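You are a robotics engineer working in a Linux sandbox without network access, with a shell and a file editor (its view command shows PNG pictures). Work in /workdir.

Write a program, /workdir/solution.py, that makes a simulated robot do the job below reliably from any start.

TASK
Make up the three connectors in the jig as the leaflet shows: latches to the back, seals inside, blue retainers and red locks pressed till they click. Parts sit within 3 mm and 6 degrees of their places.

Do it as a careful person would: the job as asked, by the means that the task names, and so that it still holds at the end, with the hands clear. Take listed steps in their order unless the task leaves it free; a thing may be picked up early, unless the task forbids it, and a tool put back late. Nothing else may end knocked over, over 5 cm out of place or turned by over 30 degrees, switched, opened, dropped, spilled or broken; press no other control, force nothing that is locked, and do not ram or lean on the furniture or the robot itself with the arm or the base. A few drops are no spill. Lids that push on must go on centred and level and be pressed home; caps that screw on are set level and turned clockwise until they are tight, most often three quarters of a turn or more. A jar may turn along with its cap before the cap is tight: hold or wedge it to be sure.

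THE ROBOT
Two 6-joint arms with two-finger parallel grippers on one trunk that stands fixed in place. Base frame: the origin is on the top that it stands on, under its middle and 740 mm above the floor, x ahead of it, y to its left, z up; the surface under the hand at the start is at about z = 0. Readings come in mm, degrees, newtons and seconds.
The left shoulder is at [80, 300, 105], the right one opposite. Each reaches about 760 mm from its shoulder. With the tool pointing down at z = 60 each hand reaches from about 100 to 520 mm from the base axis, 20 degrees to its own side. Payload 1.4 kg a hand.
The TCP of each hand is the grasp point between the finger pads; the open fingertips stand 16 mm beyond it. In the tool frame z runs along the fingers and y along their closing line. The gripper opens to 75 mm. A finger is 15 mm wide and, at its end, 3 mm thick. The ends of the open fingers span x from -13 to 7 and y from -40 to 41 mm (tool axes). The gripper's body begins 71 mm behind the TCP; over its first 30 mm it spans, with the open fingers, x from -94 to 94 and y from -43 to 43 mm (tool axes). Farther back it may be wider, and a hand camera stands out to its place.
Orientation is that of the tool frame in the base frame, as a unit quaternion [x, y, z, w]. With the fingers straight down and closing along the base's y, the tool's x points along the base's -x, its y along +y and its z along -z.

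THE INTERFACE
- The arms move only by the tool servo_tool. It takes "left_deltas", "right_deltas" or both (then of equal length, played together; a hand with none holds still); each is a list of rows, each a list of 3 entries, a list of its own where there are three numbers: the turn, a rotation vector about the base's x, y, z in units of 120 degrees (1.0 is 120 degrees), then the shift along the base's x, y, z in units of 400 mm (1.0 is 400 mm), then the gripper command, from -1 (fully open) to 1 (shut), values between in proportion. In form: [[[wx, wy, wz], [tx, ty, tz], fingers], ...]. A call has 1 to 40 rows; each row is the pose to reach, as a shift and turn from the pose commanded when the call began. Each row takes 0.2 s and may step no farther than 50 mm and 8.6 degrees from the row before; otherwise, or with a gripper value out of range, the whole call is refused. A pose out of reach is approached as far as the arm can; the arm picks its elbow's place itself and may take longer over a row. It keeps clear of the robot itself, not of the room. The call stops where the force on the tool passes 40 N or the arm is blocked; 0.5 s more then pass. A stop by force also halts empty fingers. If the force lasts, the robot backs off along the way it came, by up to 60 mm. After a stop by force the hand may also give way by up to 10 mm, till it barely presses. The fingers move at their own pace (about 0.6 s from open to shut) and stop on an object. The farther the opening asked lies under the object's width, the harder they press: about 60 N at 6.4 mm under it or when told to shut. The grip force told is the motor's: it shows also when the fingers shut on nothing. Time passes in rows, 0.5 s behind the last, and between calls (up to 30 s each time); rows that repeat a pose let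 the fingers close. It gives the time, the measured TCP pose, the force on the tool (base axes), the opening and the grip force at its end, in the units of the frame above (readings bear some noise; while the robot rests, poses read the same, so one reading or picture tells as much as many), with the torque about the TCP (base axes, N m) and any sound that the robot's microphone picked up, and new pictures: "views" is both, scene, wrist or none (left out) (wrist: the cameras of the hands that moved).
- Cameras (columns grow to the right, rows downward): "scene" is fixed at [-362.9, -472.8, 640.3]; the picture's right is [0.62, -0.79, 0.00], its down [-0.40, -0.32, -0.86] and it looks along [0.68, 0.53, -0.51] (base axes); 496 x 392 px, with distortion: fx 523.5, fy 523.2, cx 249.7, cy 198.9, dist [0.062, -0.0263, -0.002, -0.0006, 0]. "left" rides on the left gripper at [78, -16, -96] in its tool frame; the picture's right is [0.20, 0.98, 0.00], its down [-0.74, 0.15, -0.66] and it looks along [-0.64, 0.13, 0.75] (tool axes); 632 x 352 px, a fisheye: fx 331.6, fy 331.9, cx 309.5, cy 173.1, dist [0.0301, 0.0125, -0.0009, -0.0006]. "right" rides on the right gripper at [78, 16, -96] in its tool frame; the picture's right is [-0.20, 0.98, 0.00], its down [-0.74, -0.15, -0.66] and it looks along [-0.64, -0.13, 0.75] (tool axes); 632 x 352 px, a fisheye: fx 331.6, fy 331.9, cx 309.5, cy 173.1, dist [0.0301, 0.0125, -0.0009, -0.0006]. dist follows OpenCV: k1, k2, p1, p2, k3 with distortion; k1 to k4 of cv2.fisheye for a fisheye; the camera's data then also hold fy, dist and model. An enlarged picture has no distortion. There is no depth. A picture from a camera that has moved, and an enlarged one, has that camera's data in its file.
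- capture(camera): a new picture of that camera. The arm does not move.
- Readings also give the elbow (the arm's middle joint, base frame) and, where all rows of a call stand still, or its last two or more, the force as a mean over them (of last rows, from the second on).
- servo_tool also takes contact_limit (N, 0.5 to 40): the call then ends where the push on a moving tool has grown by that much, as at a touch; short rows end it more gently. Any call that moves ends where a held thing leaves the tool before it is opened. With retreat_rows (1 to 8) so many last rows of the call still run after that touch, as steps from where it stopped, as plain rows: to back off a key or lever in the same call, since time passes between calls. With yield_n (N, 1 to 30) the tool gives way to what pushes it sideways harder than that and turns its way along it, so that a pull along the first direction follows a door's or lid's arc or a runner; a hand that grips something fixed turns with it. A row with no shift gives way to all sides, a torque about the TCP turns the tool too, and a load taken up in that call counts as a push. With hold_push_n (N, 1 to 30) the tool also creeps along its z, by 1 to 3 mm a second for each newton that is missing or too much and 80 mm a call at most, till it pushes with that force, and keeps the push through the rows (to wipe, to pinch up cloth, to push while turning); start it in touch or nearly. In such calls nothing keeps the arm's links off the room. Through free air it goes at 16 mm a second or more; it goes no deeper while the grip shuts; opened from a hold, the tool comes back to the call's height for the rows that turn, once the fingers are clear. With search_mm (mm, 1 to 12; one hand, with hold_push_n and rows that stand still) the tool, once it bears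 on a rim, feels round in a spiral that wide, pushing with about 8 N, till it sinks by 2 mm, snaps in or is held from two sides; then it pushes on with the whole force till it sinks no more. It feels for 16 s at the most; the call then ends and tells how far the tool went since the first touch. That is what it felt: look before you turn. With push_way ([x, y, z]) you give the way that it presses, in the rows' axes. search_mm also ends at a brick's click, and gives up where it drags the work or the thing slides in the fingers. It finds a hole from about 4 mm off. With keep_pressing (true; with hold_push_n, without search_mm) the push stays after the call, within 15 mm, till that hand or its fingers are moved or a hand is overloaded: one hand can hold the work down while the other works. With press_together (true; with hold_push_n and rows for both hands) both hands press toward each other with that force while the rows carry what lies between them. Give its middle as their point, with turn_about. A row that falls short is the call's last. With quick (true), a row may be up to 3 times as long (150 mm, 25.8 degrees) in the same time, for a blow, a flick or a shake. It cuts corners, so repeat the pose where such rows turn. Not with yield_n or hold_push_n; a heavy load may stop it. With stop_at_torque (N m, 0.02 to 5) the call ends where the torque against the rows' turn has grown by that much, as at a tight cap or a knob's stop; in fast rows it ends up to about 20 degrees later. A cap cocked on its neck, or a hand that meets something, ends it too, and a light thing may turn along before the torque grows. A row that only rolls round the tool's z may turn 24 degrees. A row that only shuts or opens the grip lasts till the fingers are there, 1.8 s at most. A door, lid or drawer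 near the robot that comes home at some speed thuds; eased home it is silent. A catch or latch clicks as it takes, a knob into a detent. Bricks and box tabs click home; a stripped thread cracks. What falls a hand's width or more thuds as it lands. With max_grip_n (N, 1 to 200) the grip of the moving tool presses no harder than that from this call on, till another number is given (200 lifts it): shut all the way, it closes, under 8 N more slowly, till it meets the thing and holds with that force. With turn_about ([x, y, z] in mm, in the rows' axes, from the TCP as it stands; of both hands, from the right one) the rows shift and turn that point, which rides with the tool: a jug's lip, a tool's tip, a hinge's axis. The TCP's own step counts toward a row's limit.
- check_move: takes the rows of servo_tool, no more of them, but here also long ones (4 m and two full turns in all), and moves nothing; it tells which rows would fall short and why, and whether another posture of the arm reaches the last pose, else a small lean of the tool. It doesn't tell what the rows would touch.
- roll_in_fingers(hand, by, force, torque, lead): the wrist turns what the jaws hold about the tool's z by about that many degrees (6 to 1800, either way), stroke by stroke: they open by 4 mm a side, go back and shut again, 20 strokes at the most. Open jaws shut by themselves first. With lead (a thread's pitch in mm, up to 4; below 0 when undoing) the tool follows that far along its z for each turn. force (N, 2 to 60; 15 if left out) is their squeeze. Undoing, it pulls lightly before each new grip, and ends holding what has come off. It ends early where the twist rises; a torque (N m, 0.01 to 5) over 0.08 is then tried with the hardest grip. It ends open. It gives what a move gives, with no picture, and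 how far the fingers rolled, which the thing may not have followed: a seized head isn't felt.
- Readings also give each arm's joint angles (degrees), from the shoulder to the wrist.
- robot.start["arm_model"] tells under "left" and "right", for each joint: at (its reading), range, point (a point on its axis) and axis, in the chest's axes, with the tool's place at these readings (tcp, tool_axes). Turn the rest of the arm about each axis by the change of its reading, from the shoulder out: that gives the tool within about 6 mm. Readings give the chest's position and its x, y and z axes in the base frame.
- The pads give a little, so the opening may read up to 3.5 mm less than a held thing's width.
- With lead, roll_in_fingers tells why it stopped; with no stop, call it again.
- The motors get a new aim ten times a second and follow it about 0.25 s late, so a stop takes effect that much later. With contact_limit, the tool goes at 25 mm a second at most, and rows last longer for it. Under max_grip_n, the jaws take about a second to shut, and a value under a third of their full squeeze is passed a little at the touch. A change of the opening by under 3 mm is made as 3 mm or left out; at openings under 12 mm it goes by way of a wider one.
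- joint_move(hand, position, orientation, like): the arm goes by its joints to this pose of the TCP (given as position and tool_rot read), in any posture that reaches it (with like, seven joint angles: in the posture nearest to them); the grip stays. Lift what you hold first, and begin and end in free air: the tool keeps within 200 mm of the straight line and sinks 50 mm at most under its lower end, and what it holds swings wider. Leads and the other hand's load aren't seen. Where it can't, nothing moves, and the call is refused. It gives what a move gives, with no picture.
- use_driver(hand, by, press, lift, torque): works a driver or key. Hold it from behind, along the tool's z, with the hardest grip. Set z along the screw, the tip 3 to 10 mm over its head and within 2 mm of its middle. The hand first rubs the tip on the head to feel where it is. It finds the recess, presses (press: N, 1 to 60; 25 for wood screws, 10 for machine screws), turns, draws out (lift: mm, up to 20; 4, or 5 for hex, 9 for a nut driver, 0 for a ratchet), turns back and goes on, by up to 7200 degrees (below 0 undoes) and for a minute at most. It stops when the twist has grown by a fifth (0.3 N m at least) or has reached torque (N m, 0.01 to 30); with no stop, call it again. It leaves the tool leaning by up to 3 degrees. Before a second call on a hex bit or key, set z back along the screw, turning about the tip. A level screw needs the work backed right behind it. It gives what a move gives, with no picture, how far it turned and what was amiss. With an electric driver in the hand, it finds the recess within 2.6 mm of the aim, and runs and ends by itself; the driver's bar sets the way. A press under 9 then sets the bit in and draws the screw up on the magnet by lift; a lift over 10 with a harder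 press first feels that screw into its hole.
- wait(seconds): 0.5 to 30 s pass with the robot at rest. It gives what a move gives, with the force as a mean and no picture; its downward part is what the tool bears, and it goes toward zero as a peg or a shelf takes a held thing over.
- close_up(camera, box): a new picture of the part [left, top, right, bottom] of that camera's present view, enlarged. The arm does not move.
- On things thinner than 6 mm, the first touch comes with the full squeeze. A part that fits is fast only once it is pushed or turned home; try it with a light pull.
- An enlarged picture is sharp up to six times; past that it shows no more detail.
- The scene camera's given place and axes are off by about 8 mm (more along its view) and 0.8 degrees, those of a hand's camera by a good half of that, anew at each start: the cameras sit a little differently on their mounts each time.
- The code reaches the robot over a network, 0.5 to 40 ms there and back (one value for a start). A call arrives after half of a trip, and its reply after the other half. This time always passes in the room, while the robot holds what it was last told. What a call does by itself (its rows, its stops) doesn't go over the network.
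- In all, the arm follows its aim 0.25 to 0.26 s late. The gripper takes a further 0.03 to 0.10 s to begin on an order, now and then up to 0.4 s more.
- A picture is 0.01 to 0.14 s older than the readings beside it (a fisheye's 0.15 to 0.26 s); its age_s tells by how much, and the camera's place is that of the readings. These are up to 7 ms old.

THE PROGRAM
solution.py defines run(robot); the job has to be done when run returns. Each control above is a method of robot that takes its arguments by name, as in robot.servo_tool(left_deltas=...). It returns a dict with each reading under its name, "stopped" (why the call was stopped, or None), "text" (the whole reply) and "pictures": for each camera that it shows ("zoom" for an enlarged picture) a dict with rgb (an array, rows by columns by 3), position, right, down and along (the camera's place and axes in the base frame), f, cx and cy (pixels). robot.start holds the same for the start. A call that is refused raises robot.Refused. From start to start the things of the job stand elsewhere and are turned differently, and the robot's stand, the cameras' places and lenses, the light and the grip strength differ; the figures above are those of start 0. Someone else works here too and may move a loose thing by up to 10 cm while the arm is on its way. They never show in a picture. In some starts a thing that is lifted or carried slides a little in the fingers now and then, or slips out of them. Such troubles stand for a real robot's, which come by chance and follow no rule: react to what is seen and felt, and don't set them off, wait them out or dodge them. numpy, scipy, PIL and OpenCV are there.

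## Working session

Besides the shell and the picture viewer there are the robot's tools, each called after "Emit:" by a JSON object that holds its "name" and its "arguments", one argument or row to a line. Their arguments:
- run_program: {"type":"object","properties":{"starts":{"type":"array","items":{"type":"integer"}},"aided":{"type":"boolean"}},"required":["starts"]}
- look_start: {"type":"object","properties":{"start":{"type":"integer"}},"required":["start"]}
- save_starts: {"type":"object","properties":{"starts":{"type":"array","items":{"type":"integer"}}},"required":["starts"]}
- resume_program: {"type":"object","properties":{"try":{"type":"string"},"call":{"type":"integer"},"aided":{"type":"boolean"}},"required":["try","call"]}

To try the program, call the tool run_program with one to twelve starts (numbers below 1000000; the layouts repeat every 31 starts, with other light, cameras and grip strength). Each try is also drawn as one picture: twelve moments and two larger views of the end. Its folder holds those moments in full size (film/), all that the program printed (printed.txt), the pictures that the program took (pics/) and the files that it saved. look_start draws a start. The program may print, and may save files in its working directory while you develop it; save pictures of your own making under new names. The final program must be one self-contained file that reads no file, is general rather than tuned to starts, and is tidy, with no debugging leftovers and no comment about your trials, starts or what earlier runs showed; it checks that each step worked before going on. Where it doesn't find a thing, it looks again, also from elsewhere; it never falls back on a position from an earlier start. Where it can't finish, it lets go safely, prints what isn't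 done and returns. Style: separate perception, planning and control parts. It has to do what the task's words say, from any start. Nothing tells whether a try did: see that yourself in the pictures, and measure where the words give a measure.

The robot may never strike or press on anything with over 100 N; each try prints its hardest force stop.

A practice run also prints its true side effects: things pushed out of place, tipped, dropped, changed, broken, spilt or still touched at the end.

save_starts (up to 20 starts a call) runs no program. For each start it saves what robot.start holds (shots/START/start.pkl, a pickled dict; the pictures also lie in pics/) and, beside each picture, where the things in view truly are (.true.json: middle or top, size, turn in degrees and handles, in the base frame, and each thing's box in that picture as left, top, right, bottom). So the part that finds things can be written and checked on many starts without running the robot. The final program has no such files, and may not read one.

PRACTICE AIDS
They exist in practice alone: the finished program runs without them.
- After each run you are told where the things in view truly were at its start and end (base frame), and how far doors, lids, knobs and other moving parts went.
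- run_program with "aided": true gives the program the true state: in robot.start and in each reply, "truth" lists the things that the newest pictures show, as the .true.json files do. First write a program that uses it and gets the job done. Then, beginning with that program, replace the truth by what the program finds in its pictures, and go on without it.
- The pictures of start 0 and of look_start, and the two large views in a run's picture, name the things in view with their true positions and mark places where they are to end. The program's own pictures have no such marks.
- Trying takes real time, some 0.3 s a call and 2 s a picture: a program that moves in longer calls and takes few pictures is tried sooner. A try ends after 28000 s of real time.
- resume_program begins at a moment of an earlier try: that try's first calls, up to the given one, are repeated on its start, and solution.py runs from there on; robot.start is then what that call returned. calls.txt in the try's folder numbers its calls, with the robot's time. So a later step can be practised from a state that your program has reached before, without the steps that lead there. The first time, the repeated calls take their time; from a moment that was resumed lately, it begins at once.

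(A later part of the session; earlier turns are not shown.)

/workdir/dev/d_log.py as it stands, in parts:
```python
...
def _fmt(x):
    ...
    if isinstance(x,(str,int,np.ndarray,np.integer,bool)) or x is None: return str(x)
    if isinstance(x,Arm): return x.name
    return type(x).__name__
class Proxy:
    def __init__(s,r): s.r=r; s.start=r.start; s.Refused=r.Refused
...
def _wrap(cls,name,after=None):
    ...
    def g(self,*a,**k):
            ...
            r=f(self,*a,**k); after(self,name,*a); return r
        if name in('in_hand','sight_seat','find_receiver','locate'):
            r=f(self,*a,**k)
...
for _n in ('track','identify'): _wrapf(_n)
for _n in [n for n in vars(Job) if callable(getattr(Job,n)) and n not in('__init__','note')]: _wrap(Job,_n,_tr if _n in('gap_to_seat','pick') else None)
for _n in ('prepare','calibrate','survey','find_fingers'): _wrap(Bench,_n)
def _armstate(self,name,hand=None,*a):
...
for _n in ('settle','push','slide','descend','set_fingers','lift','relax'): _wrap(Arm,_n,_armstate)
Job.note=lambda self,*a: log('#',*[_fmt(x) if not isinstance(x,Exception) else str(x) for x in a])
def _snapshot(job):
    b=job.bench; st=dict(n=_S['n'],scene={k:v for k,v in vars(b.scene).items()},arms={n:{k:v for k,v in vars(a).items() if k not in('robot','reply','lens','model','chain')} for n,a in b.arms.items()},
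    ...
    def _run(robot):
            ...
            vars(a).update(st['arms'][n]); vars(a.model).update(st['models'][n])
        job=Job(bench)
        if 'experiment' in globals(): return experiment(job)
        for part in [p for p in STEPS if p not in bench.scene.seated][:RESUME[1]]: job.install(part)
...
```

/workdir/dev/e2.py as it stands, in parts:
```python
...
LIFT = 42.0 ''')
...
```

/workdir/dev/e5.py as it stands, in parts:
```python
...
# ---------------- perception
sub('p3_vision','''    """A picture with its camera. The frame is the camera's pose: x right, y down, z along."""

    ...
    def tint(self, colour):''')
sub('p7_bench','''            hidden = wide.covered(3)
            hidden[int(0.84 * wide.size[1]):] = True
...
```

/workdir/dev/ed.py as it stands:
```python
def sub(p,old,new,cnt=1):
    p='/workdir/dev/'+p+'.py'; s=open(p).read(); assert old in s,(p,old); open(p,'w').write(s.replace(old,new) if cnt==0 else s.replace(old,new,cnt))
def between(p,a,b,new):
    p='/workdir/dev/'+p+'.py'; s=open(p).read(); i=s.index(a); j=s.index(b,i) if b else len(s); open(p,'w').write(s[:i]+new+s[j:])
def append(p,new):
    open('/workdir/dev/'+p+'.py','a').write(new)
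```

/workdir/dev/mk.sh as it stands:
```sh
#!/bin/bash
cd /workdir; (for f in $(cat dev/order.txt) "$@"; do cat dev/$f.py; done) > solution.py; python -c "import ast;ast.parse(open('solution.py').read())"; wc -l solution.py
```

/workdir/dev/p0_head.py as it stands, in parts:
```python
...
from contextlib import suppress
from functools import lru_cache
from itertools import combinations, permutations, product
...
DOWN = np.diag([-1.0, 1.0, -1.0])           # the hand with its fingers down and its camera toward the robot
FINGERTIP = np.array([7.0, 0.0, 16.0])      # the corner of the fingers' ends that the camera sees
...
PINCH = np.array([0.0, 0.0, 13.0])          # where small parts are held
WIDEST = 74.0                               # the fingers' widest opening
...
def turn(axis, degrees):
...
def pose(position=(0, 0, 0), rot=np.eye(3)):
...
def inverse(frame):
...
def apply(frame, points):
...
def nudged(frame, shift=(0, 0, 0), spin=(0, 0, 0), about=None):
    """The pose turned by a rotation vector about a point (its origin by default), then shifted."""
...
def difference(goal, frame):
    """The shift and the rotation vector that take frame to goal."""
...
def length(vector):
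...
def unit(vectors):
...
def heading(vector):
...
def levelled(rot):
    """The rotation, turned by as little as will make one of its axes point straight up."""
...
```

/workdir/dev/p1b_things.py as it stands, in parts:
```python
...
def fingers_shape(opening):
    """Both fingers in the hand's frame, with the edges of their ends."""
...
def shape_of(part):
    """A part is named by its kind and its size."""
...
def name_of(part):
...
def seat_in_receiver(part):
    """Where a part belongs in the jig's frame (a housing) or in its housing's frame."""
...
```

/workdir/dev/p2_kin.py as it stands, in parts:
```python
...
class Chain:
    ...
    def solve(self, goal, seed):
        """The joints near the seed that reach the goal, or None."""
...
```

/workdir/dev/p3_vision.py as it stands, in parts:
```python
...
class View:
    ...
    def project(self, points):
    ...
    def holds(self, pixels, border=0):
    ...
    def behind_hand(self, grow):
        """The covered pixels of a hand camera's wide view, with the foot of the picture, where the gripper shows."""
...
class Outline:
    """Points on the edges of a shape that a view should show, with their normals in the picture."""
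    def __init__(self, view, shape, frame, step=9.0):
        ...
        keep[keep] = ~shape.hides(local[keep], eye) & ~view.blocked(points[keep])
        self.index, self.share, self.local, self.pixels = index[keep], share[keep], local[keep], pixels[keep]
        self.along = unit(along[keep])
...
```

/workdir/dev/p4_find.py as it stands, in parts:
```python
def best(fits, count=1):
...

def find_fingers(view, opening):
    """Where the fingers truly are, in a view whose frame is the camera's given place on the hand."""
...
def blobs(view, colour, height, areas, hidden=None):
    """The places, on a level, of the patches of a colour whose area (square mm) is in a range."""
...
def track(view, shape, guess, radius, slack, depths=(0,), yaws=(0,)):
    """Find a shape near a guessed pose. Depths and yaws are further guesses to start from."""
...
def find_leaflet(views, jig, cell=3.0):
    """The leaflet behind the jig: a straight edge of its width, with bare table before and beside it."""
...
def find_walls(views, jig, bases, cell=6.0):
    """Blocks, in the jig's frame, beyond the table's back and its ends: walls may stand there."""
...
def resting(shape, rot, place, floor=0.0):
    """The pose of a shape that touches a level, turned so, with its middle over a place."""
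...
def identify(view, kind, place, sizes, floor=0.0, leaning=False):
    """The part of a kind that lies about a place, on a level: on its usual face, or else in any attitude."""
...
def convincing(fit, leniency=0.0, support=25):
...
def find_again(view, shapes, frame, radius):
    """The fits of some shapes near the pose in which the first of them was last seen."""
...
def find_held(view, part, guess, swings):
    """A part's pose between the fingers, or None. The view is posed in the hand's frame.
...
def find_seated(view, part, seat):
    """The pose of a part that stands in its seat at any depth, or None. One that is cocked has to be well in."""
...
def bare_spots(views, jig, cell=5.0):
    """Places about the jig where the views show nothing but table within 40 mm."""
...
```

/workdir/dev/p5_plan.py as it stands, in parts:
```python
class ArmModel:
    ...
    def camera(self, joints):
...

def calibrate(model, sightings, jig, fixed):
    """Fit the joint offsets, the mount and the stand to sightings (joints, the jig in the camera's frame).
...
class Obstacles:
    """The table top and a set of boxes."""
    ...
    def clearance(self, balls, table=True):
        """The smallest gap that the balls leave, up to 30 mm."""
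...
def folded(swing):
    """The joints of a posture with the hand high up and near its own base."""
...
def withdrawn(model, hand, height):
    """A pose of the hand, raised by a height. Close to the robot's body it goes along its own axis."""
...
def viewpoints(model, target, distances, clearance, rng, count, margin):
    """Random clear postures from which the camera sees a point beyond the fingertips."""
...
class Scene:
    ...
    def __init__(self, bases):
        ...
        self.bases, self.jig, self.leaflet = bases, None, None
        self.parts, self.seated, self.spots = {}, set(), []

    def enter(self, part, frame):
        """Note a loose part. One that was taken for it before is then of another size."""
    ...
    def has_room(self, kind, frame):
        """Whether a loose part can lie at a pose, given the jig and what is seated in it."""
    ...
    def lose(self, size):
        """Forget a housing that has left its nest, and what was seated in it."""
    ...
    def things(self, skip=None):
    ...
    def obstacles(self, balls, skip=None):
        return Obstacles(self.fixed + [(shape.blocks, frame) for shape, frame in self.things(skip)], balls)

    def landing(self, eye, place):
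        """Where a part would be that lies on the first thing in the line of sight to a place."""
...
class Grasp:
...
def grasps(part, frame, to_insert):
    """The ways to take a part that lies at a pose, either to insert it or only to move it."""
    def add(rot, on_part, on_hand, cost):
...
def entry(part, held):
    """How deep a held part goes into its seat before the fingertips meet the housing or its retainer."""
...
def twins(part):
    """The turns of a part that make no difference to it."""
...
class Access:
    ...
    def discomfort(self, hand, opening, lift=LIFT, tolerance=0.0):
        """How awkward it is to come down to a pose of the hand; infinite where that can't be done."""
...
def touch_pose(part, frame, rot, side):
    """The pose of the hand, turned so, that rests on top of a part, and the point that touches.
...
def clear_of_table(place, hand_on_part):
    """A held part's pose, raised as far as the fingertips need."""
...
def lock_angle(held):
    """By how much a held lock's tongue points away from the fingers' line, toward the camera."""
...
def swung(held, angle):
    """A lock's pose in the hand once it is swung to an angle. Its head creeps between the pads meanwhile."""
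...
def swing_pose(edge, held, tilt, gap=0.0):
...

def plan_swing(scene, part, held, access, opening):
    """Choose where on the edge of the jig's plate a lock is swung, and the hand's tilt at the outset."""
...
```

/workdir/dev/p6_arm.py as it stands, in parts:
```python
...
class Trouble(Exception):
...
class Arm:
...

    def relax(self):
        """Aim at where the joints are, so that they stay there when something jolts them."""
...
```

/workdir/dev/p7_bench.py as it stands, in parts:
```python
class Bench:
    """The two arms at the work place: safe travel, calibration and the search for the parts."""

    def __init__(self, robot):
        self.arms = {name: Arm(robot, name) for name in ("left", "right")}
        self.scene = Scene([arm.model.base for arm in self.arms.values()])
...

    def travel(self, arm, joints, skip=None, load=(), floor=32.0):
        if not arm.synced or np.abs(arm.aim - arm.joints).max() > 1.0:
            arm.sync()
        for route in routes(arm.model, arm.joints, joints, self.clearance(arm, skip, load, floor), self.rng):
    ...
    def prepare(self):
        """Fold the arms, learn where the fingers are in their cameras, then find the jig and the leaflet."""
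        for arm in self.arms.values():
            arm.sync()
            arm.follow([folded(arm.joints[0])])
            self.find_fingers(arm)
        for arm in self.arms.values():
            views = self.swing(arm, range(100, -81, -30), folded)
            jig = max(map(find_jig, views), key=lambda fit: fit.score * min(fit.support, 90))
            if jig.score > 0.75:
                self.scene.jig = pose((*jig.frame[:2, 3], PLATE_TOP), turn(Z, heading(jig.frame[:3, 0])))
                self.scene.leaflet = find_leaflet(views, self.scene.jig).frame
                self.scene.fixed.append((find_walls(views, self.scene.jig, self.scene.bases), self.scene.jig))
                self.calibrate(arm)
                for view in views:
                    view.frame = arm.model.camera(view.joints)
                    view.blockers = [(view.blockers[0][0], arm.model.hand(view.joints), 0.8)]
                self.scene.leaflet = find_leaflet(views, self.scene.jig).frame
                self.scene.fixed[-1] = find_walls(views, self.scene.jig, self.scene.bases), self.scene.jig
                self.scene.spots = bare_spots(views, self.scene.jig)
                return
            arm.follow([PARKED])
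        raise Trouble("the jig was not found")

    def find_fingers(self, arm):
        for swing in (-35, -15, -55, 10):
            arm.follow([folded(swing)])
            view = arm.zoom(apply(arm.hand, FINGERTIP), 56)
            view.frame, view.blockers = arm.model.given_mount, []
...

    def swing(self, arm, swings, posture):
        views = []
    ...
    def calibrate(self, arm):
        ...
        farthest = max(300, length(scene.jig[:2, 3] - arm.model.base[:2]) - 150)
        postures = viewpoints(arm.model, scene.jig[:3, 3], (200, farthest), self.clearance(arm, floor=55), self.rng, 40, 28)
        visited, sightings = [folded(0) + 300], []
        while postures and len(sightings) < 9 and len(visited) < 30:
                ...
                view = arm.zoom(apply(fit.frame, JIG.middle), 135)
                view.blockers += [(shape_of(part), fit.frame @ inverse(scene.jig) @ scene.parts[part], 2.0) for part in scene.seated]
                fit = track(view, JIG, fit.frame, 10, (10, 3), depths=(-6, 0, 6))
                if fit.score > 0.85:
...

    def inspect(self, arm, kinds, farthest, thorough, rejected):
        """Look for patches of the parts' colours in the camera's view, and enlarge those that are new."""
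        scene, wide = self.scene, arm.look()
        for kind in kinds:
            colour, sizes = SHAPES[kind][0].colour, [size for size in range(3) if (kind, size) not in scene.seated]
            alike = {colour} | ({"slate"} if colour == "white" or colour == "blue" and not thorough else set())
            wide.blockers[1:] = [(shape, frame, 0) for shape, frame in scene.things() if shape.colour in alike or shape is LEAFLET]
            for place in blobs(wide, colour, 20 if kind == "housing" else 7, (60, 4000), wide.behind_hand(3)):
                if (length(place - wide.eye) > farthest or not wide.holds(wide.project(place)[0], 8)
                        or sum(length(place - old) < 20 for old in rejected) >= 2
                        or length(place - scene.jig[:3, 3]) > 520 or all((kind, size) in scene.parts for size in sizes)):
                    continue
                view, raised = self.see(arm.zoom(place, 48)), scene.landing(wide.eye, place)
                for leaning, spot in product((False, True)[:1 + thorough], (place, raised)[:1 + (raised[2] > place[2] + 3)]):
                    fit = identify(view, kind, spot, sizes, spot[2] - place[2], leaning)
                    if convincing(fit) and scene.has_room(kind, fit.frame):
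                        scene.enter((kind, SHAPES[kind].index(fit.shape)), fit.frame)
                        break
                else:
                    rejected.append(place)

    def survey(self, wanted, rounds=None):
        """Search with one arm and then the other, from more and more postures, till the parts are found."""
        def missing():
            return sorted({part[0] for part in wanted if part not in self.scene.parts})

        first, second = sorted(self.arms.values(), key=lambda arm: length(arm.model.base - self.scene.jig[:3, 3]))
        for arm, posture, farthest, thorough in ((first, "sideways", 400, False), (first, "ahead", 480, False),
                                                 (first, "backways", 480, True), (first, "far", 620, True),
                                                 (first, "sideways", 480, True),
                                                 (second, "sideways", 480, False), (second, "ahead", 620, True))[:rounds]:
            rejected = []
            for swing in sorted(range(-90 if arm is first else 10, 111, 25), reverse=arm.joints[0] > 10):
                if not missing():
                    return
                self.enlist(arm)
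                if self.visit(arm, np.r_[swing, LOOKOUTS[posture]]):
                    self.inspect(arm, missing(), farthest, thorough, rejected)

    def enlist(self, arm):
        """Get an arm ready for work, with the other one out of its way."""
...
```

```bash
cd /workdir/dev; cat > e6.py <<'EOF'
from ed import *
sub('p7_bench','''    def __init__(self, robot):
        self.arms =''','''    # The rounds of a search: which arm (0: the nearer to the jig), its posture, how far it looks, whether closely.
    ROUNDS = ((0, "sideways", 400, False), (0, "ahead", 480, False), (0, "backways", 480, True), (0, "far", 620, True),
              (0, "sideways", 480, True), (1, "sideways", 480, False), (1, "ahead", 620, True))

    def __init__(self, robot):
        self.arms =''')
sub('p7_bench','''search for the parts."""

    # The''','''search for the parts."""
    # The''')
sub('p7_bench','''    def travel(self, arm, joints, skip=None, load=(), floor=32.0):
''','''    def travel(self, arm, joints, skip=None, load=(), floor=32.0):
        """Go to a posture by a free way."""
''')
between('p7_bench','''        for arm in self.arms.values():
            views = self.swing(arm''','    def find_fingers','''        for arm in self.arms.values():
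            views = []
            for swing in range(100, -81, -30):
                arm.follow([folded(swing)])
                views.append(arm.look())
            jig = max(map(find_jig, views), key=lambda fit: fit.score * min(fit.support, 90))
            if jig.score > 0.75:
                self.scene.jig = pose((*jig.frame[:2, 3], PLATE_TOP), turn(Z, heading(jig.frame[:3, 0])))
                self.chart(views)
                self.calibrate(arm)
                for view in views:
                    view.frame = arm.model.camera(view.joints)
                    view.blockers = [(view.blockers[0][0], arm.model.hand(view.joints), 0.8)]
                self.chart(views)
                return
            arm.follow([PARKED])
        raise Trouble("the jig was not found")

    def chart(self, views):
        """Enter the leaflet, the walls and the bare spots of the table, as wide views show them."""
        scene = self.scene
        scene.leaflet = find_leaflet(views, scene.jig).frame
        scene.walls = [(find_walls(views, scene.jig, scene.bases), scene.jig)]
        scene.spots = bare_spots(views, scene.jig)

''')
sub('p7_bench','''    def find_fingers(self, arm):
''','''    def measure_hand(self, arm):
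        """Learn from a picture of the fingers how the camera sits on the hand, and its colour cast."""
''')
sub('p7_bench','self.find_fingers(arm)','self.measure_hand(arm)')
between('p7_bench','    def swing(self','    def calibrate','')
sub('p5_plan','''        self.parts, self.seated, self.spots = {}, set(), []
''','''        self.parts, self.seated, self.walls, self.spots = {}, set(), [], []
''')
sub('p5_plan','''        return Obstacles(self.fixed + [(shape.blocks''','''        return Obstacles(self.fixed + self.walls + [(shape.blocks''')
sub('p7_bench','''        postures = viewpoints(arm.model, scene.jig[:3, 3], (200, farthest), self.clearance(arm, floor=55), self.rng, 40, 28)
''','''        clearance = self.clearance(arm, floor=55)
        postures = viewpoints(arm.model, scene.jig[:3, 3], (200, farthest), clearance, self.rng, 40, 28)
''')
sub('p7_bench','''                view.blockers += [(shape_of(part), fit.frame @ inverse(scene.jig) @ scene.parts[part], 2.0) for part in scene.seated]
''','''                moved = fit.frame @ inverse(scene.jig)
                view.blockers += [(shape_of(part), moved @ scene.parts[part], 2.0) for part in scene.seated]
''')
between('p7_bench','    def inspect(self','    def enlist','''    def inspect(self, arm, kinds, farthest, thorough, rejected):
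        """Look for patches of the parts' colours in the camera's view, and enlarge those that are new."""
        scene, wide = self.scene, arm.look()
        for kind in kinds:
            colour, sizes = SHAPES[kind][0].colour, [size for size in range(3) if (kind, size) not in scene.seated]
            alike = {colour} | ({"slate"} if colour == "white" or colour == "blue" and not thorough else set())
            wide.blockers[1:] = [(shape, frame, 0) for shape, frame in scene.things()
                                 if shape.colour in alike or shape is LEAFLET]
            for place in blobs(wide, colour, 20 if kind == "housing" else 7, (60, 4000), wide.behind_hand(3)):
                if all((kind, size) in scene.parts for size in sizes):
                    break
                in_range = length(place - wide.eye) < farthest and length(place - scene.jig[:3, 3]) < 520
                fresh = sum(length(place - old) < 20 for old in rejected) < 2
                if in_range and fresh and wide.holds(wide.project(place)[0], 8):
                    if not self.examine(arm, kind, sizes, place, thorough):
                        rejected.append(place)

    def examine(self, arm, kind, sizes, place, thorough):
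        """Enlarge a patch of colour, and enter the part that it shows. Tells whether it shows one."""
        view = self.see(arm.zoom(place, 48))
        raised = self.scene.landing(view.eye, place)
        spots = [place, raised] if raised[2] > place[2] + 3 else [place]
        for leaning, spot in product((False, True) if thorough else (False,), spots):
            fit = identify(view, kind, spot, sizes, spot[2] - place[2], leaning)
            if convincing(fit) and self.scene.has_room(kind, fit.frame):
                self.scene.enter((kind, SHAPES[kind].index(fit.shape)), fit.frame)
                return True
        return False

    def survey(self, wanted, rounds=None):
        """Search with one arm and then the other, from ever new postures, till the parts are found."""
        arms = sorted(self.arms.values(), key=lambda arm: length(arm.model.base - self.scene.jig[:3, 3]))
        for which, posture, farthest, thorough in self.ROUNDS[:rounds]:
            arm, rejected, offset = arms[which], [], self.rng.uniform(-12, 0)
            for swing in sorted(range(10 if which else -90, 111, 25), reverse=arm.joints[0] > 10):
                missing = sorted({part[0] for part in wanted if part not in self.scene.parts})
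                if not missing:
                    return
                self.enlist(arm)
                if self.visit(arm, np.r_[swing + offset * thorough, LOOKOUTS[posture]]):
                    self.inspect(arm, missing, farthest, thorough, rejected)

''')
open('p8_job.py','w').write('''

class Gauge:
    """Takes the close pictures that guide and check the steps, and keeps the scene up to date with them."""

    def __init__(self, bench):
        self.bench, self.scene = bench, bench.scene

    def locate(self, arm, part, radius, leniency):
        """Find a loose part again, close to where it was last seen. While it is hidden, it is taken to be there."""
        scene, frame, shape = self.scene, self.scene.parts[part], shape_of(part)
        view = self.bench.see(arm.zoom(apply(frame, shape.middle), 28 + radius), part)
        if Outline(view, shape, frame).weight.sum() < 10:
            return frame
        alike = [shape_of(other) for other in STEPS if other[0] == part[0] == "lock" and other not in scene.seated]
        fit, *rivals = find_again(view, [shape] + [other for other in alike if other is not shape], frame, radius)
        for rival in best(rivals):
            if convincing(rival) and rival.score > fit.score + 0.05:
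                scene.enter((part[0], SHAPES[part[0]].index(rival.shape)), rival.frame)
                raise Trouble(f"another one was taken for the {name_of(part)}")
        if not convincing(fit, leniency) and not convincing(fit, support=9):
            del scene.parts[part]
            raise Trouble(f"the {name_of(part)} is no longer where it was")
        scene.parts[part] = fit.frame
        return fit.frame

    def in_hand(self, arm, part, guess, view=None, swings=(0,)):
        """The pose of a held part in the hand's frame."""
        view = copy(view or arm.zoom(apply(arm.hand @ guess, shape_of(part).middle), 34))
        view.frame, view.blockers = arm.model.camera_on_hand, [(fingers_shape(arm.opening), np.eye(4), 0.8)]
        held = find_held(view, part, guess, swings)
        if held is None:
            raise Trouble(f"the {name_of(part)} is not seen in the fingers")
        arm.load = part, held
        return held

    def receiver(self, view, part):
        """The pose of what takes a part."""
        shape, frame = self.scene.receiver(part)
        own = shape, LEAFLET, shape_of(("housing", part[1])), shape_of(("retainer", part[1]))
        view.blockers += [(other, place, 0.4) for other, place in self.scene.things(part) if other not in own]
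        fit = track(view, shape, frame, 5, (1.5, 0.4 if shape is JIG else 1.0))
        if fit.score < 0.6:
            raise Trouble(f"the seat of the {name_of(part)} is not seen")
        return fit.frame

    def sight_seat(self, arm, part, held):
        """Measure a held part and its seat in one picture. Returns both."""
        middle = (apply(arm.hand @ held, shape_of(part).middle) + self.scene.seat(part)[:3, 3]) / 2
        view = arm.zoom(middle, 45)
        held = self.in_hand(arm, part, held, view)
        view.blockers += [(shape_of(part), arm.hand @ held, 0.6)]
        return held, self.receiver(view, part) @ seat_in_receiver(part)

    def measure_gap(self, arm, part):
        """How far a part stands over its seat, measured against what takes it."""
        shape, seat = shape_of(part), self.scene.seat(part)
        view = arm.zoom(apply(seat, shape.middle), 40)
        view.blockers += [(shape, seat, 0.6), (shape, self.scene.parts.get(part, seat), 0.6)]
        receiver = self.receiver(view, part)
        view.blockers = view.blockers[:1] + view.blockers[3:] + [(self.scene.receiver(part)[0], receiver, -0.2)]
        seat = receiver @ seat_in_receiver(part)
        frame = find_seated(view, part, seat)
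        if frame is None:
            raise Trouble(f"the {name_of(part)} is not seen in its seat")
        self.scene.parts[part] = self.scene.seat(part) @ inverse(seat) @ frame
        return (apply(frame, shape.middle) - apply(seat, shape.middle))[2]

    def gap_to_seat(self, arm, part):
        """The gap under a part, seen from where the hand is or else from elsewhere; infinite if it isn't there."""
        for attempt in range(3):
            if not attempt or self.bench.look_at(arm, apply(self.scene.seat(part), shape_of(part).middle)):
                with suppress(Trouble):
                    return self.measure_gap(arm, part)
        return np.inf

    def nest_is_empty(self, arm, size):
        """Whether a housing that was seated is missed in three views, whatever it wears by now."""
        part = "retainer", size
        seat = self.scene.seat(part)
        for _ in range(3):
            if not self.bench.look_at(arm, seat[:3, 3]):
                return False
            view = arm.zoom(seat[:3, 3], 40)
            view.blockers.append((shape_of(part), seat, 0.6))
            with suppress(Trouble):
                self.receiver(view, part)
                return False
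        return True


class Handling:
    """What a hand does with a part."""
    SQUEEZE = {"housing": 35, "seal": 14, "retainer": 45, "lock": 14}       # N

    def __init__(self, bench, gauge):
        self.bench, self.scene, self.gauge = bench, bench.scene, gauge
        self.offered = {}       # the parts that were brought to their seats: by which arm, after how many clicks

    def come_over(self, arm, part, hand, opening):
        """Bring the hand over a pose at a part, and find the part from there."""
        hover = arm.model.solve(withdrawn(arm.model, hand, LIFT), margin=1)
        if hover is None:
            raise Trouble(f"the {name_of(part)} is out of reach")
        arm.set_fingers(opening)
        self.bench.travel(arm, hover)
        return self.gauge.locate(arm, part, 14, 0.12)

    def drag(self, arm, part, rot, side, shift):
        """Draw a part over the table, with a fingertip pressed on top of it."""
        hand, tip = touch_pose(part, self.scene.parts[part], rot, side)
        hand, tip = touch_pose(part, self.come_over(arm, part, hand, WIDEST if side else 30), rot, side)
        if not side:
            arm.set_fingers(0, 20)
        arm.settle(withdrawn(arm.model, hand, 10), tip, 1.0)
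        arm.descend(hand)
        arm.push(hand, tip, -4 * Z)
        del self.scene.parts[part]
        for aim in range(10, int(length(shift)) + 30, 8):
            surplus = max(0, aim - length(shift))
            arm.push(nudged(hand, (aim - surplus) * unit(shift)), tip, -4 * Z + (2 + 0.3 * surplus) * unit(shift))
            moved = (apply(arm.hand, tip) - apply(hand, tip)) * (1, 1, 0)
            if moved @ unit(shift) > length(shift) - 3 or arm.over(hand, tip) < -5:
                break
        arm.push(arm.hand, tip, 2 * Z)
        arm.lift(LIFT)
        arm.set_fingers(50)

    def straddle(self, arm, part, grasp):
        """Bring the open fingers down round a part. Returns the part's pose in the hand once they will have shut."""
        frame = self.come_over(arm, part, self.scene.parts[part] @ grasp.frame, grasp.opening)
        if not np.isfinite(self.bench.access(arm, part).discomfort(frame @ grasp.frame, grasp.opening, tolerance=1.2)):
            raise Trouble(f"there is less room at the {name_of(part)} than it seemed")
        room, allowance = min(3.0, 0.25 * (grasp.closed.opening - grasp.width)), np.zeros(3)
        limits = np.array((1.5, room, 3.5) if part[0] == "lock" else (2.5, room, 1.6))
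        for leniency in (1.0, 1.2, 1.5):
            goal = nudged(frame @ grasp.frame, allowance)
            rise = apply(frame, shape_of(part).points)[:, 2].max() - apply(goal, FINGERTIP * Z)[2] + 6
            arm.settle(withdrawn(arm.model, goal, rise), PINCH, 1.2)
            arm.descend(goal)
            if arm.over(goal, PINCH) > 6:
                raise Trouble(f"a finger came down on something at the {name_of(part)}")
            frame = self.gauge.locate(arm, part, 6, 0.2)
            miss, closing = apply(arm.hand, PINCH) - apply(frame @ grasp.frame, PINCH), goal[:3, 1]
            if (np.abs(np.array([np.cross(closing, Z), closing, Z]) @ miss) < leniency * limits).all():
                return nudged(inverse(grasp.closed.frame), -(miss @ goal[:3, :3]) * (1, 0, 1))
            allowance += 0.5 * (apply(goal, PINCH) - allowance - apply(arm.hand, PINCH))
            arm.lift(rise + 8)
        raise Trouble(f"the fingers would not settle round the {name_of(part)}")

    def pick(self, arm, part, grasp):
        """Take a part from the table and lift it. Returns its pose in the hand."""
        held = self.straddle(arm, part, grasp)
        arm.relax()
        arm.set_fingers(0, self.SQUEEZE[part[0]])
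        if not -5 < arm.opening - grasp.width < 2.5:
            arm.set_fingers(grasp.opening)
            del self.scene.parts[part]
            raise Trouble(f"the fingers did not close on the {name_of(part)}")
        arm.load = part, held
        arm.lift(LIFT)
        return self.gauge.in_hand(arm, part, held)

    def carry(self, arm, part, held, places, height):
        """Carry a part to a height over the place that the arm reaches best. Returns the index of that place."""
        access = self.bench.access(arm, part)
        costs = [access.discomfort(nudged(place @ inverse(held), 10 * Z), arm.opening, height - 10) + 0.5 * index
                 for index, place in enumerate(places)]
        index = int(np.argmin(costs))
        joints = arm.model.solve(nudged(places[index] @ inverse(held), height * Z), margin=1)
        if joints is None or not np.isfinite(costs[index]):
            raise Trouble(f"the {name_of(part)} can't be brought there as it is held")
        self.bench.travel(arm, joints, part, apply(held, shape_of(part).points), floor=20)
        return index

    def let_go(self, arm):
        arm.load = None
        arm.set_fingers(arm.opening + 12)
        arm.lift(38)

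    def set_down(self, arm, part, held, place):
        """Put a held part on the table."""
        self.carry(arm, part, held, [place], LIFT)
        with suppress(Trouble):
            held = self.gauge.in_hand(arm, part, held)
        arm.slide(nudged(clear_of_table(place, inverse(held)) @ inverse(held), -1.0 * Z), pace=0.2)
        shape = shape_of(part)
        self.scene.parts[part] = resting(shape, levelled(place[:3, :3]), apply(arm.hand @ held, shape.middle))
        self.let_go(arm)

    def turn_lock(self, arm, part, held):
        """Swing a lock between the fingers, against the edge of the jig's plate, till it points along them."""
        for _ in range(4):
            angle = lock_angle(held)
            if angle < 10:
                return held
            plan = plan_swing(self.scene, part, held, self.bench.access(arm, part), arm.opening)
            if plan is None:
                break
            edge, tilt = plan
            outset = swing_pose(edge, held, tilt, 4)
            self.carry(arm, part, held, [outset @ held], 24)
            arm.settle(nudged(outset, 10 * Z), held[:3, 3], 1.5)
            arm.descend(outset)
            arm.set_fingers(0, 4)
            arm.slide(swing_pose(edge, held, tilt), pace=0.15)
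            force, back = 2.2, edge[:3, 1]
            while angle > 4 and force < 9:
                aim = angle - min(5, angle - 2)
                arm.push(swing_pose(edge, swung(held, aim), min(tilt, aim)), held[:3, 3], -force * back)
                angle = swing_angle(edge, arm.hand, held, angle)
                force = max(0.5, force + 0.11 * (angle - aim))
            arm.slide(nudged(arm.hand, 6 * back), pace=0.2)
            arm.set_fingers(0, 25)
            arm.lift(22)
            held = self.gauge.in_hand(arm, part, swung(held, max(angle, 0)), swings=(0, -10, 10, 20))
        raise Trouble(f"the {name_of(part)} would not swing in the fingers")

    def line_up(self, arm, part, held, seat, twin):
        """Bring a held part right over its seat, by sight. Returns both as last seen."""
        for _ in range(3):
            arm.settle(nudged(seat @ twin @ inverse(held), (DEPTHS[part[0]] + 7) * Z), held[:3, 3], 0.6)
            held, seat = self.gauge.sight_seat(arm, part, held)
            shift, spin = difference(seat @ twin, arm.hand @ held)
            if length(shift[:2]) < 0.9 and length(spin) < 2.0:
                break
        return held, seat

    def insert(self, arm, part, held):
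        """Put a held part into its seat as far as the fingers allow, and let go."""
        kind, depth, clicks = part[0], DEPTHS[part[0]], self.bench.clicks
        if entry(part, held) < 3.2:
            raise Trouble(f"the {name_of(part)} sits too deep between the fingers")
        self.offered[part] = arm, clicks
        mouths = [nudged(self.scene.seat(part), depth * Z) @ twin for twin in twins(part)]
        twin = twins(part)[self.carry(arm, part, held, mouths, 24)]
        arm.failures.append(nudged(self.scene.seat(part) @ twin @ inverse(held), 19 * Z))
        for offset in ((0, 0), (1.3, 0), (-1.3, 0), (0, 1.3), (0, -1.3)):
            held, seat = self.line_up(arm, part, *self.gauge.sight_seat(arm, part, held), twin)
            goal, point, spare = seat @ twin @ inverse(held), held[:3, 3], depth - entry(part, held)
            goal = nudged(goal, spare * Z + goal[:3, :2] @ offset)
            arm.descend(goal)
            if arm.over(goal, point) > 0.8:
                arm.push(goal, point, -4 * Z)
            if arm.over(goal, point) < np.clip(entry(part, held) - 1.8, 1.2, 3):
                break
            arm.lift(16)
        else:
            raise Trouble(f"the {name_of(part)} does not go into its seat")
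        arm.failures.pop()
        self.scene.parts[part], arm.load = nudged(self.scene.seat(part), spare * Z), None
        if kind == "retainer":
            arm.press(goal, point, 26)
        elif kind == "housing" and arm.over(goal, point) > 1.5:
            arm.press(goal, point, 14)
        if kind != "retainer" and self.bench.clicks == clicks:
            arm.push(nudged(goal, max(0, arm.over(goal, point)) * Z), point, (0 if kind == "seal" else 1.5) * Z)
        self.let_go(arm)

    def press_with_tips(self, arm, part):
        """Push a part home with the ends of the shut fingers."""
        goal, tip = plan_press(self.scene, part, self.bench.access(arm, part), arm.hand)
        arm.set_fingers(0, 20)
        self.bench.travel(arm, arm.reach(nudged(goal, 34 * Z), arm.model.solve(goal)))
        arm.settle(nudged(goal, 18 * Z), tip)
        arm.descend(goal)
        arm.press(goal, tip, 14 if part[0] == "seal" else 34)
        arm.lift(36)
        arm.set_fingers(50)

    def clear_hand(self, arm, lean):
        """Get the hand up into free air, and put down what it still holds."""
        if arm.load is None and arm.grip == 1 and arm.opening > 6:
            arm.set_fingers(arm.opening + 12)
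        if apply(arm.hand, PINCH)[2] < 90:
            arm.lift(30, lean)
        if arm.load is not None:
            part, held = arm.load
            self.scene.parts.pop(part, None)
            arm.set_fingers(0, self.SQUEEZE[part[0]])
            if arm.opening > 6:
                plan = plan_parking(self.scene, part, held, arm.hand, self.bench.access(arm, part), arm.opening)
                if plan is None:
                    raise Trouble(f"there is no free place for the {name_of(part)}")
                self.set_down(arm, part, held, *plan)
            arm.load = None
        arm.set_fingers(50)

    def recover(self, arm):
        """After a mishap: leave an arm empty and in free air."""
        for lean in (0, 0.3, 0.8):
            with suppress(Trouble):
                return self.clear_hand(arm, lean)
        arm.load = None
        with suppress(Trouble):
            arm.set_fingers(60)


class Job:
    """Fits the parts in their order, checks each one, and begins anew where something goes wrong."""
    ATTEMPTS, SEARCHES = 24, 3      # for one part

    def __init__(self, bench):
        self.bench, self.scene, self.gauge = bench, bench.scene, Gauge(bench)
        self.handling = Handling(bench, self.gauge)
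        self.arm = None                         # the arm at work
        self.fumbles, self.mishaps = 0, 0       # picks that failed in a row; all that went wrong with the present part

    def employ(self, arm):
        self.arm = arm
        self.bench.enlist(arm)
        return arm

    def search(self, part):
        """Look for a part unless its place is known: from where the hand is, then all round. Tells if it is known."""
        if part not in self.scene.parts and self.arm:
            self.bench.inspect(self.arm, [part[0]], 300, True, [])
        self.bench.survey([part])
        return part in self.scene.parts

    def choose(self, planner, part):
        """Plan with the arms that are calibrated; failing that, or after several mishaps, with both."""
        arms = self.bench.arms
        both = {name: self.bench.access(arm, part) for name, arm in arms.items()}
        ready = {name: access for name, access in both.items() if arms[name].calibrated or self.mishaps > 2}
        return planner(self.scene, part, ready) or (planner(self.scene, part, both) if ready != both else None)

    def fetch(self, part):
        """Put a part into its seat, or else move it to where it can be taken better."""
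        plan = self.choose(plan_fetch, part)
        drag = self.choose(plan_drag, part) if plan is None or self.fumbles >= 2 else None
        if plan is None and drag is None:
            del self.scene.parts[part]
            raise Trouble(f"there is no way to fetch the {name_of(part)}")
        arm = self.employ(self.bench.arms[(drag or plan)[0]])
        if drag:
            self.fumbles = 0
            arm.failures.append(touch_pose(part, self.scene.parts[part], *drag[1:3])[0])
            return self.handling.drag(arm, part, *drag[1:])
        _, grasp, place = plan
        self.fumbles += 1
        arm.failures.append(self.scene.parts[part] @ grasp.frame)
        held = self.handling.pick(arm, part, grasp)
        self.fumbles = 0
        arm.failures.pop()
        if place is not None:
            self.handling.set_down(arm, part, held, place)
        else:
            self.handling.insert(arm, part, self.handling.turn_lock(arm, part, held) if part[0] == "lock" else held)

    def make_fast(self, part):
        """Press a part that was brought to its seat till it is home. Tells whether it is in its seat at all."""
        seat = self.scene.seat(part)
        if part not in self.handling.offered or length(self.scene.parts.get(part, seat)[:3, 3] - seat[:3, 3]) > 30:
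            return False
        arm, clicks = self.handling.offered[part]
        self.employ(arm)
        snaps = part[0] in ("retainer", "lock")
        for attempt in range(4):
            gap, clicked = self.gauge.gap_to_seat(arm, part), snaps and self.bench.clicks > clicks
            if gap > DEPTHS[part[0]] - 1 and not clicked:
                self.scene.parts.pop(part, None)
                return False
            if clicked and (gap < 1.5 or attempt) if snaps else gap < 1.3:
                self.scene.parts[part] = seat
                self.scene.seated.add(part)
                return True
            self.handling.press_with_tips(arm, part)
        raise Trouble(f"the {name_of(part)} does not go home")

    def still_stands(self, size):
        """Check on a housing that was seated. If it has left its nest, it is to be fitted anew."""
        housing = "housing", size
        with suppress(Trouble):
            if housing in self.scene.seated:
                if self.gauge.nest_is_empty(self.employ(self.handling.offered[housing][0]), size):
                    self.scene.lose(size)
                    return False
        return True

    def install(self, part):
        """Bring a part to its seat and make it fast, unless its housing turns out to be gone."""
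        self.mishaps, searches = 0, 0
        for arm in self.bench.arms.values():
            arm.failures.clear()
        for _ in range(self.ATTEMPTS):
            try:
                if self.make_fast(part):
                    return
                if self.search(part):
                    self.fetch(part)
                else:
                    searches += 1
            except Trouble as trouble:
                print(f"Trying again, as {trouble}.")
                self.mishaps += 1
                if self.arm:
                    self.handling.recover(self.arm)
                if self.mishaps % 3 == 0 and not self.still_stands(part[1]):
                    return
            if searches == self.SEARCHES:
                raise Trouble(f"the {name_of(part)} was not found")
        raise Trouble(f"the {name_of(part)} could not be fitted")

    def pending(self):
        return [part for part in STEPS if part not in self.scene.seated]

    def make_up(self):
        """Go through the steps, and at the end see that all the connectors still stand."""
        for _ in range(2 * len(STEPS)):
            if self.pending():
                self.install(self.pending()[0])
            elif all(map(self.still_stands, range(3))):
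                return


def run(robot):
    bench = Bench(robot)
    job = Job(bench)
    try:
        bench.prepare()
        bench.survey(STEPS, 2)
        job.make_up()
    except Trouble as trouble:
        print(f"Stopped, as {trouble}.")
    for arm in bench.arms.values():
        with suppress(Trouble):
            bench.park(arm)
    undone = ", ".join(map(name_of, job.pending()))
    print(f"Not fitted: {undone}." if undone else "All three connectors are made up.")
''')
sub('p0_head','from functools','from copy import copy\nfrom functools')
sub('p6_arm','''    def relax(self):''','''    def press(self, hand, point, most):
        """Press down at a pose harder and harder, till a click is heard or the most force is reached."""
        clicks = self.clicks
        for force in range(6, most + 1, 4):
            self.push(hand, point, -force * Z)
            if self.clicks > clicks:
                break
        self.push(self.hand, point, 0 * Z)

    def relax(self):''')
sub('p5_plan','''def plan_swing(''','''def swing_angle(edge, hand, held, most):
    """The angle to which a held lock must have swung if its tongue lies against an edge."""
    def gap(angle):
        return abs((inverse(edge) @ hand @ swung(held, angle))[1, 3] - 1.75)

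    return min(range(-20, int(most) + 1), key=gap)


def plan_swing(''')
append('p5_plan','''

def plan_press(scene, part, access, hand):
    """The pose in which the shut fingers rest on a seated part (a cocked one: on its high side), and their point."""
    def cost(goal):
        return access.discomfort(nudged(goal, 12 * Z), 0) + 0.05 * length(difference(goal, hand)[1])

    seat = scene.seat(part)
    top = apply(seat, shape_of(part).high * Z) - 9 * scene.parts.get(part, seat)[:3, 2] * (1, 1, 0)
    tip, step = (np.array([-1.0, 0, 16]), 180) if part[0] == "seal" else (np.array([1.3, 0, 16]), 90)
    rots = [turn(Z, heading(seat[:3, 0]) + yaw) @ DOWN for yaw in range(0, 360, step)]
    return min((pose(top - rot @ tip, rot) for rot in rots), key=cost), tip
''')
EOF
python e6.py; cd ..; dev/mk.sh; awk 'length>120{print FILENAME":"FNR": "$0}' dev/p*.py
```

```text
2307 solution.py
```

```bash
cd /workdir; python - <<'EOF'
import glob,re,collections
c=collections.Counter()
for f in glob.glob('runs/03[37]_*/log.txt')+glob.glob('runs/028_*/log.txt'):
    cur=None
    for l in open(f):
        if '> install' in l: cur=l.split('(')[1].split(',')[0]
        m=re.search(r"heard: ([^']*)'",l)
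        if m: c[cur,m[1]]+=1
print(c)
EOF
cd dev; python - <<'EOF'
from ed import *
sub('d_log',"if name in('in_hand','sight_seat','find_receiver','locate'):","if name in('in_hand','sight_seat','receiver','locate'):")
sub('d_log',"""for _n in [n for n in vars(Job) if callable(getattr(Job,n)) and n not in('__init__','note')]: _wrap(Job,_n,_tr if _n in('gap_to_seat','pick') else None)
for _n in ('prepare','calibrate','survey','find_fingers'): _wrap(Bench,_n)""","""for _c in (Job,Gauge,Handling):
    for _n in [n for n in vars(_c) if callable(getattr(_c,n)) and n not in('__init__','pending','employ','make_up','straddle','line_up')]: _wrap(_c,_n,_tr if _n in('gap_to_seat','pick') else None)
for _n in ('prepare','calibrate','survey','measure_hand'): _wrap(Bench,_n)
def _trouble(self,*a):
    Exception.__init__(self,*a); log('# TROUBLE',*a)
Trouble.__init__=_trouble""")
sub('d_log',"""Job.note=lambda self,*a: log('#',*[_fmt(x) if not isinstance(x,Exception) else str(x) for x in a])
""","")
sub('d_log',"""        job=Job(bench)
""","""        job=Job(bench); job.handling.offered={p:(bench.arms['left'],0) for p in bench.scene.seated}
""")
sub('d_log',"""    if isinstance(x,Arm): return x.name
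""","""    if isinstance(x,Arm): return x.name
    if isinstance(x,Grasp): return 'G%.0f'%x.opening
""")
EOF
cat > ck4.py <<'EOF'
# compare the tidied code with good037 on pictures and plans
import sys,pickle,glob,numpy as np
from tools import loadpic
def ns(d):
    g={}
    for f in open('/workdir/dev/order.txt').read().split(): exec(compile(open(f'{d}/{f}.py').read(),f,'exec'),g)
    return g
A,B=ns('/workdir/dev/good037'),ns('/workdir/dev')
class R:
    class Refused(Exception): pass
    def __init__(s,st): s.start=st
def load(g,f):
    st=pickle.load(open(f,'rb')); b=g['Bench'](R(st['start'])); vars(b.scene).update(st['scene'])
    for n,a in b.arms.items(): vars(a).update(st['arms'][n]); vars(a.model).update(st['models'][n])
    return b
f=sorted(glob.glob('/workdir/runs/037_start36/state_*.pkl'))[3]
for part in A['STEPS'][3:]:
    out=[]
    for g in (A,B):
        b=load(g,f)
        if part not in b.scene.parts: continue
        acc={'left':b.access(b.arms['left'],part)}
        p=g['plan_fetch'](b.scene,part,acc) ; d=None if p else g['plan_drag'](b.scene,part,acc)
        out.append(str((p and (p[1].frame.round(3).tolist(),p[1].opening,None if p[2] is None else p[2].round(2).tolist()),d)))
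    print(part,len(set(out)))
pics=sorted(glob.glob('/workdir/runs/037_start36/pics/*_left.png'))[1:8]
for p in pics[:5]:
    fa,fb=(g['find_jig'](g['View'](loadpic(p))) for g in (A,B)); print(round(fa.score,3),round(fb.score,3),abs(fa.frame-fb.frame).max())
EOF
python ck4.py
cat > unused.py <<'EOF'
import ast,re,collections
s=open('/workdir/solution.py').read(); t=ast.parse(s); words=collections.Counter(re.findall(r'[A-Za-z_]\w*',s))
print('once:',[n.name for n in ast.walk(t) if isinstance(n,(ast.FunctionDef,ast.ClassDef)) and words[n.name]<2])
print('consts:',[n.id for n in ast.walk(t) if isinstance(n,ast.Name) and isinstance(n.ctx,ast.Store) and words[n.id]<2])
import builtins,symtable
def walk(tab):
    for c in tab.get_children():
        for sy in c.get_symbols():
            if sy.is_global() and sy.get_name() not in top and not hasattr(builtins,sy.get_name()): print('undefined',c.get_name(),sy.get_name())
            if c.get_type()=='function' and sy.is_local() and not sy.is_referenced() and sy.get_name() not in('self','_','.0') and not any(sy.get_name() in [x.get_name() for x in k.get_symbols()] for k in c.get_children()): print('unused',c.get_name(),sy.get_name())
        walk(c)
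tab=symtable.symtable(s,'s','exec'); top={x.get_name() for x in tab.get_symbols() if x.is_assigned() or x.is_imported() or x.is_namespace()}; walk(tab)
attrs={n.attr for n in ast.walk(t) if isinstance(n,ast.Attribute) and isinstance(n.ctx,ast.Load)}
print('attrs stored only:',{n.attr for n in ast.walk(t) if isinstance(n,ast.Attribute) and isinstance(n.ctx,ast.Store)}-attrs)
defined={n.attr for n in ast.walk(t) if isinstance(n,ast.Attribute) and isinstance(n.ctx,ast.Store)}|{n.name for n in ast.walk(t) if isinstance(n,ast.FunctionDef)}|{n.id for n in ast.walk(t) if isinstance(n,ast.Name) and isinstance(n.ctx,ast.Store)}
print('attrs not defined here:',sorted({n.attr for n in ast.walk(t) if isinstance(n,ast.Attribute) and not (isinstance(n.value,ast.Name) and n.value.id in('np','cv2'))}-defined))
EOF
cd ..; dev/mk.sh; python dev/unused.py
```

```text
Counter({('retainer', 'snap'): 51, ('lock', 'snap'): 50})
('seal', 2) 1
('retainer', 2) 1
('lock', 2) 1
('seal', 1) 1
('seal', 0) 1
('retainer', 1) 1
('retainer', 0) 1
('lock', 1) 1
('lock', 0) 1
0.973 0.973 0.0
0.872 0.872 0.0
0.96 0.96 0.0
0.996 0.996 0.0
0.99 0.99 0.0
2307 solution.py
once: ['__len__']
consts: []
unused loft signs
unused finish most
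unused track radius
unused track yaws
unused track middle
unused identify place
unused find_again view
unused find_again radius
unused find_again slack
unused misfits frame
unused hand_balls opening
unused hand_balls thick
unused hand_balls x
unused routes drawn_in
unused routes cruise
unused lose size
unused things skip
unused drag_shifts obstacles
unused free_spots access
unused plan_swing angle
unused descend start
unused descend goal
unused __init__ robot
unused calibrate moved
unused inspect alike
unused receiver own
unused carry access
attrs stored only: {'share'}
attrs not defined here: ['Refused', 'T', 'all', 'any', 'append', 'argmax', 'as_matrix', 'as_quat', 'as_rotvec', 'astype', 'clear', 'clip', 'default_rng', 'equations', 'from_matrix', 'from_quat', 'from_rotvec', 'get', 'items', 'join', 'max', 'mean', 'min', 'norm', 'pop', 'ravel', 'remove', 'reshape', 'round', 'sort', 'sum', 'tolist', 'undistortPoints', 'uniform']
```

```bash
cd /workdir/dev; python - <<'EOF'
from ed import *
sub('p3_vision',"self.index, self.share, self.local, self.pixels = index[keep], share[keep], local[keep], pixels[keep]","self.index, self.local, self.pixels = index[keep], local[keep], pixels[keep]")
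EOF
cat > d_exp.py <<'EOF'

_inst0=Job.install
def _sab(self,part):
    key=int(abs(_S['start']['left_position'][0])*10)%3
    if not _S.get('sab') and (key,part) in ((0,('seal',0)),(1,('retainer',0))):
        _S['sab']=True; log('SABOTAGE',key,os.getcwd())
        sc=self.scene; parts,seated=dict(sc.parts),set(sc.seated); h=('housing',0); arm=self.employ(self.bench.arms['left'])
        sc.seated-={h,('seal',0)}
        if key==1: sc.parts.pop(('seal',0))
        acc=self.bench.access(arm,h)
        g=min(grasps(h,sc.parts[h],True),key=lambda g:g.cost+acc.discomfort(sc.parts[h]@g.frame,g.opening))
        held=self.handling.pick(arm,h,g)
        self.handling.set_down(arm,h,held,*plan_parking(sc,h,held,arm.hand,acc,arm.opening))
        sc.parts,sc.seated=parts,seated
    return _inst0(self,part)
Job.install=_sab
EOF
./mk.sh d_log d_exp
```

```text
2424 solution.py
```

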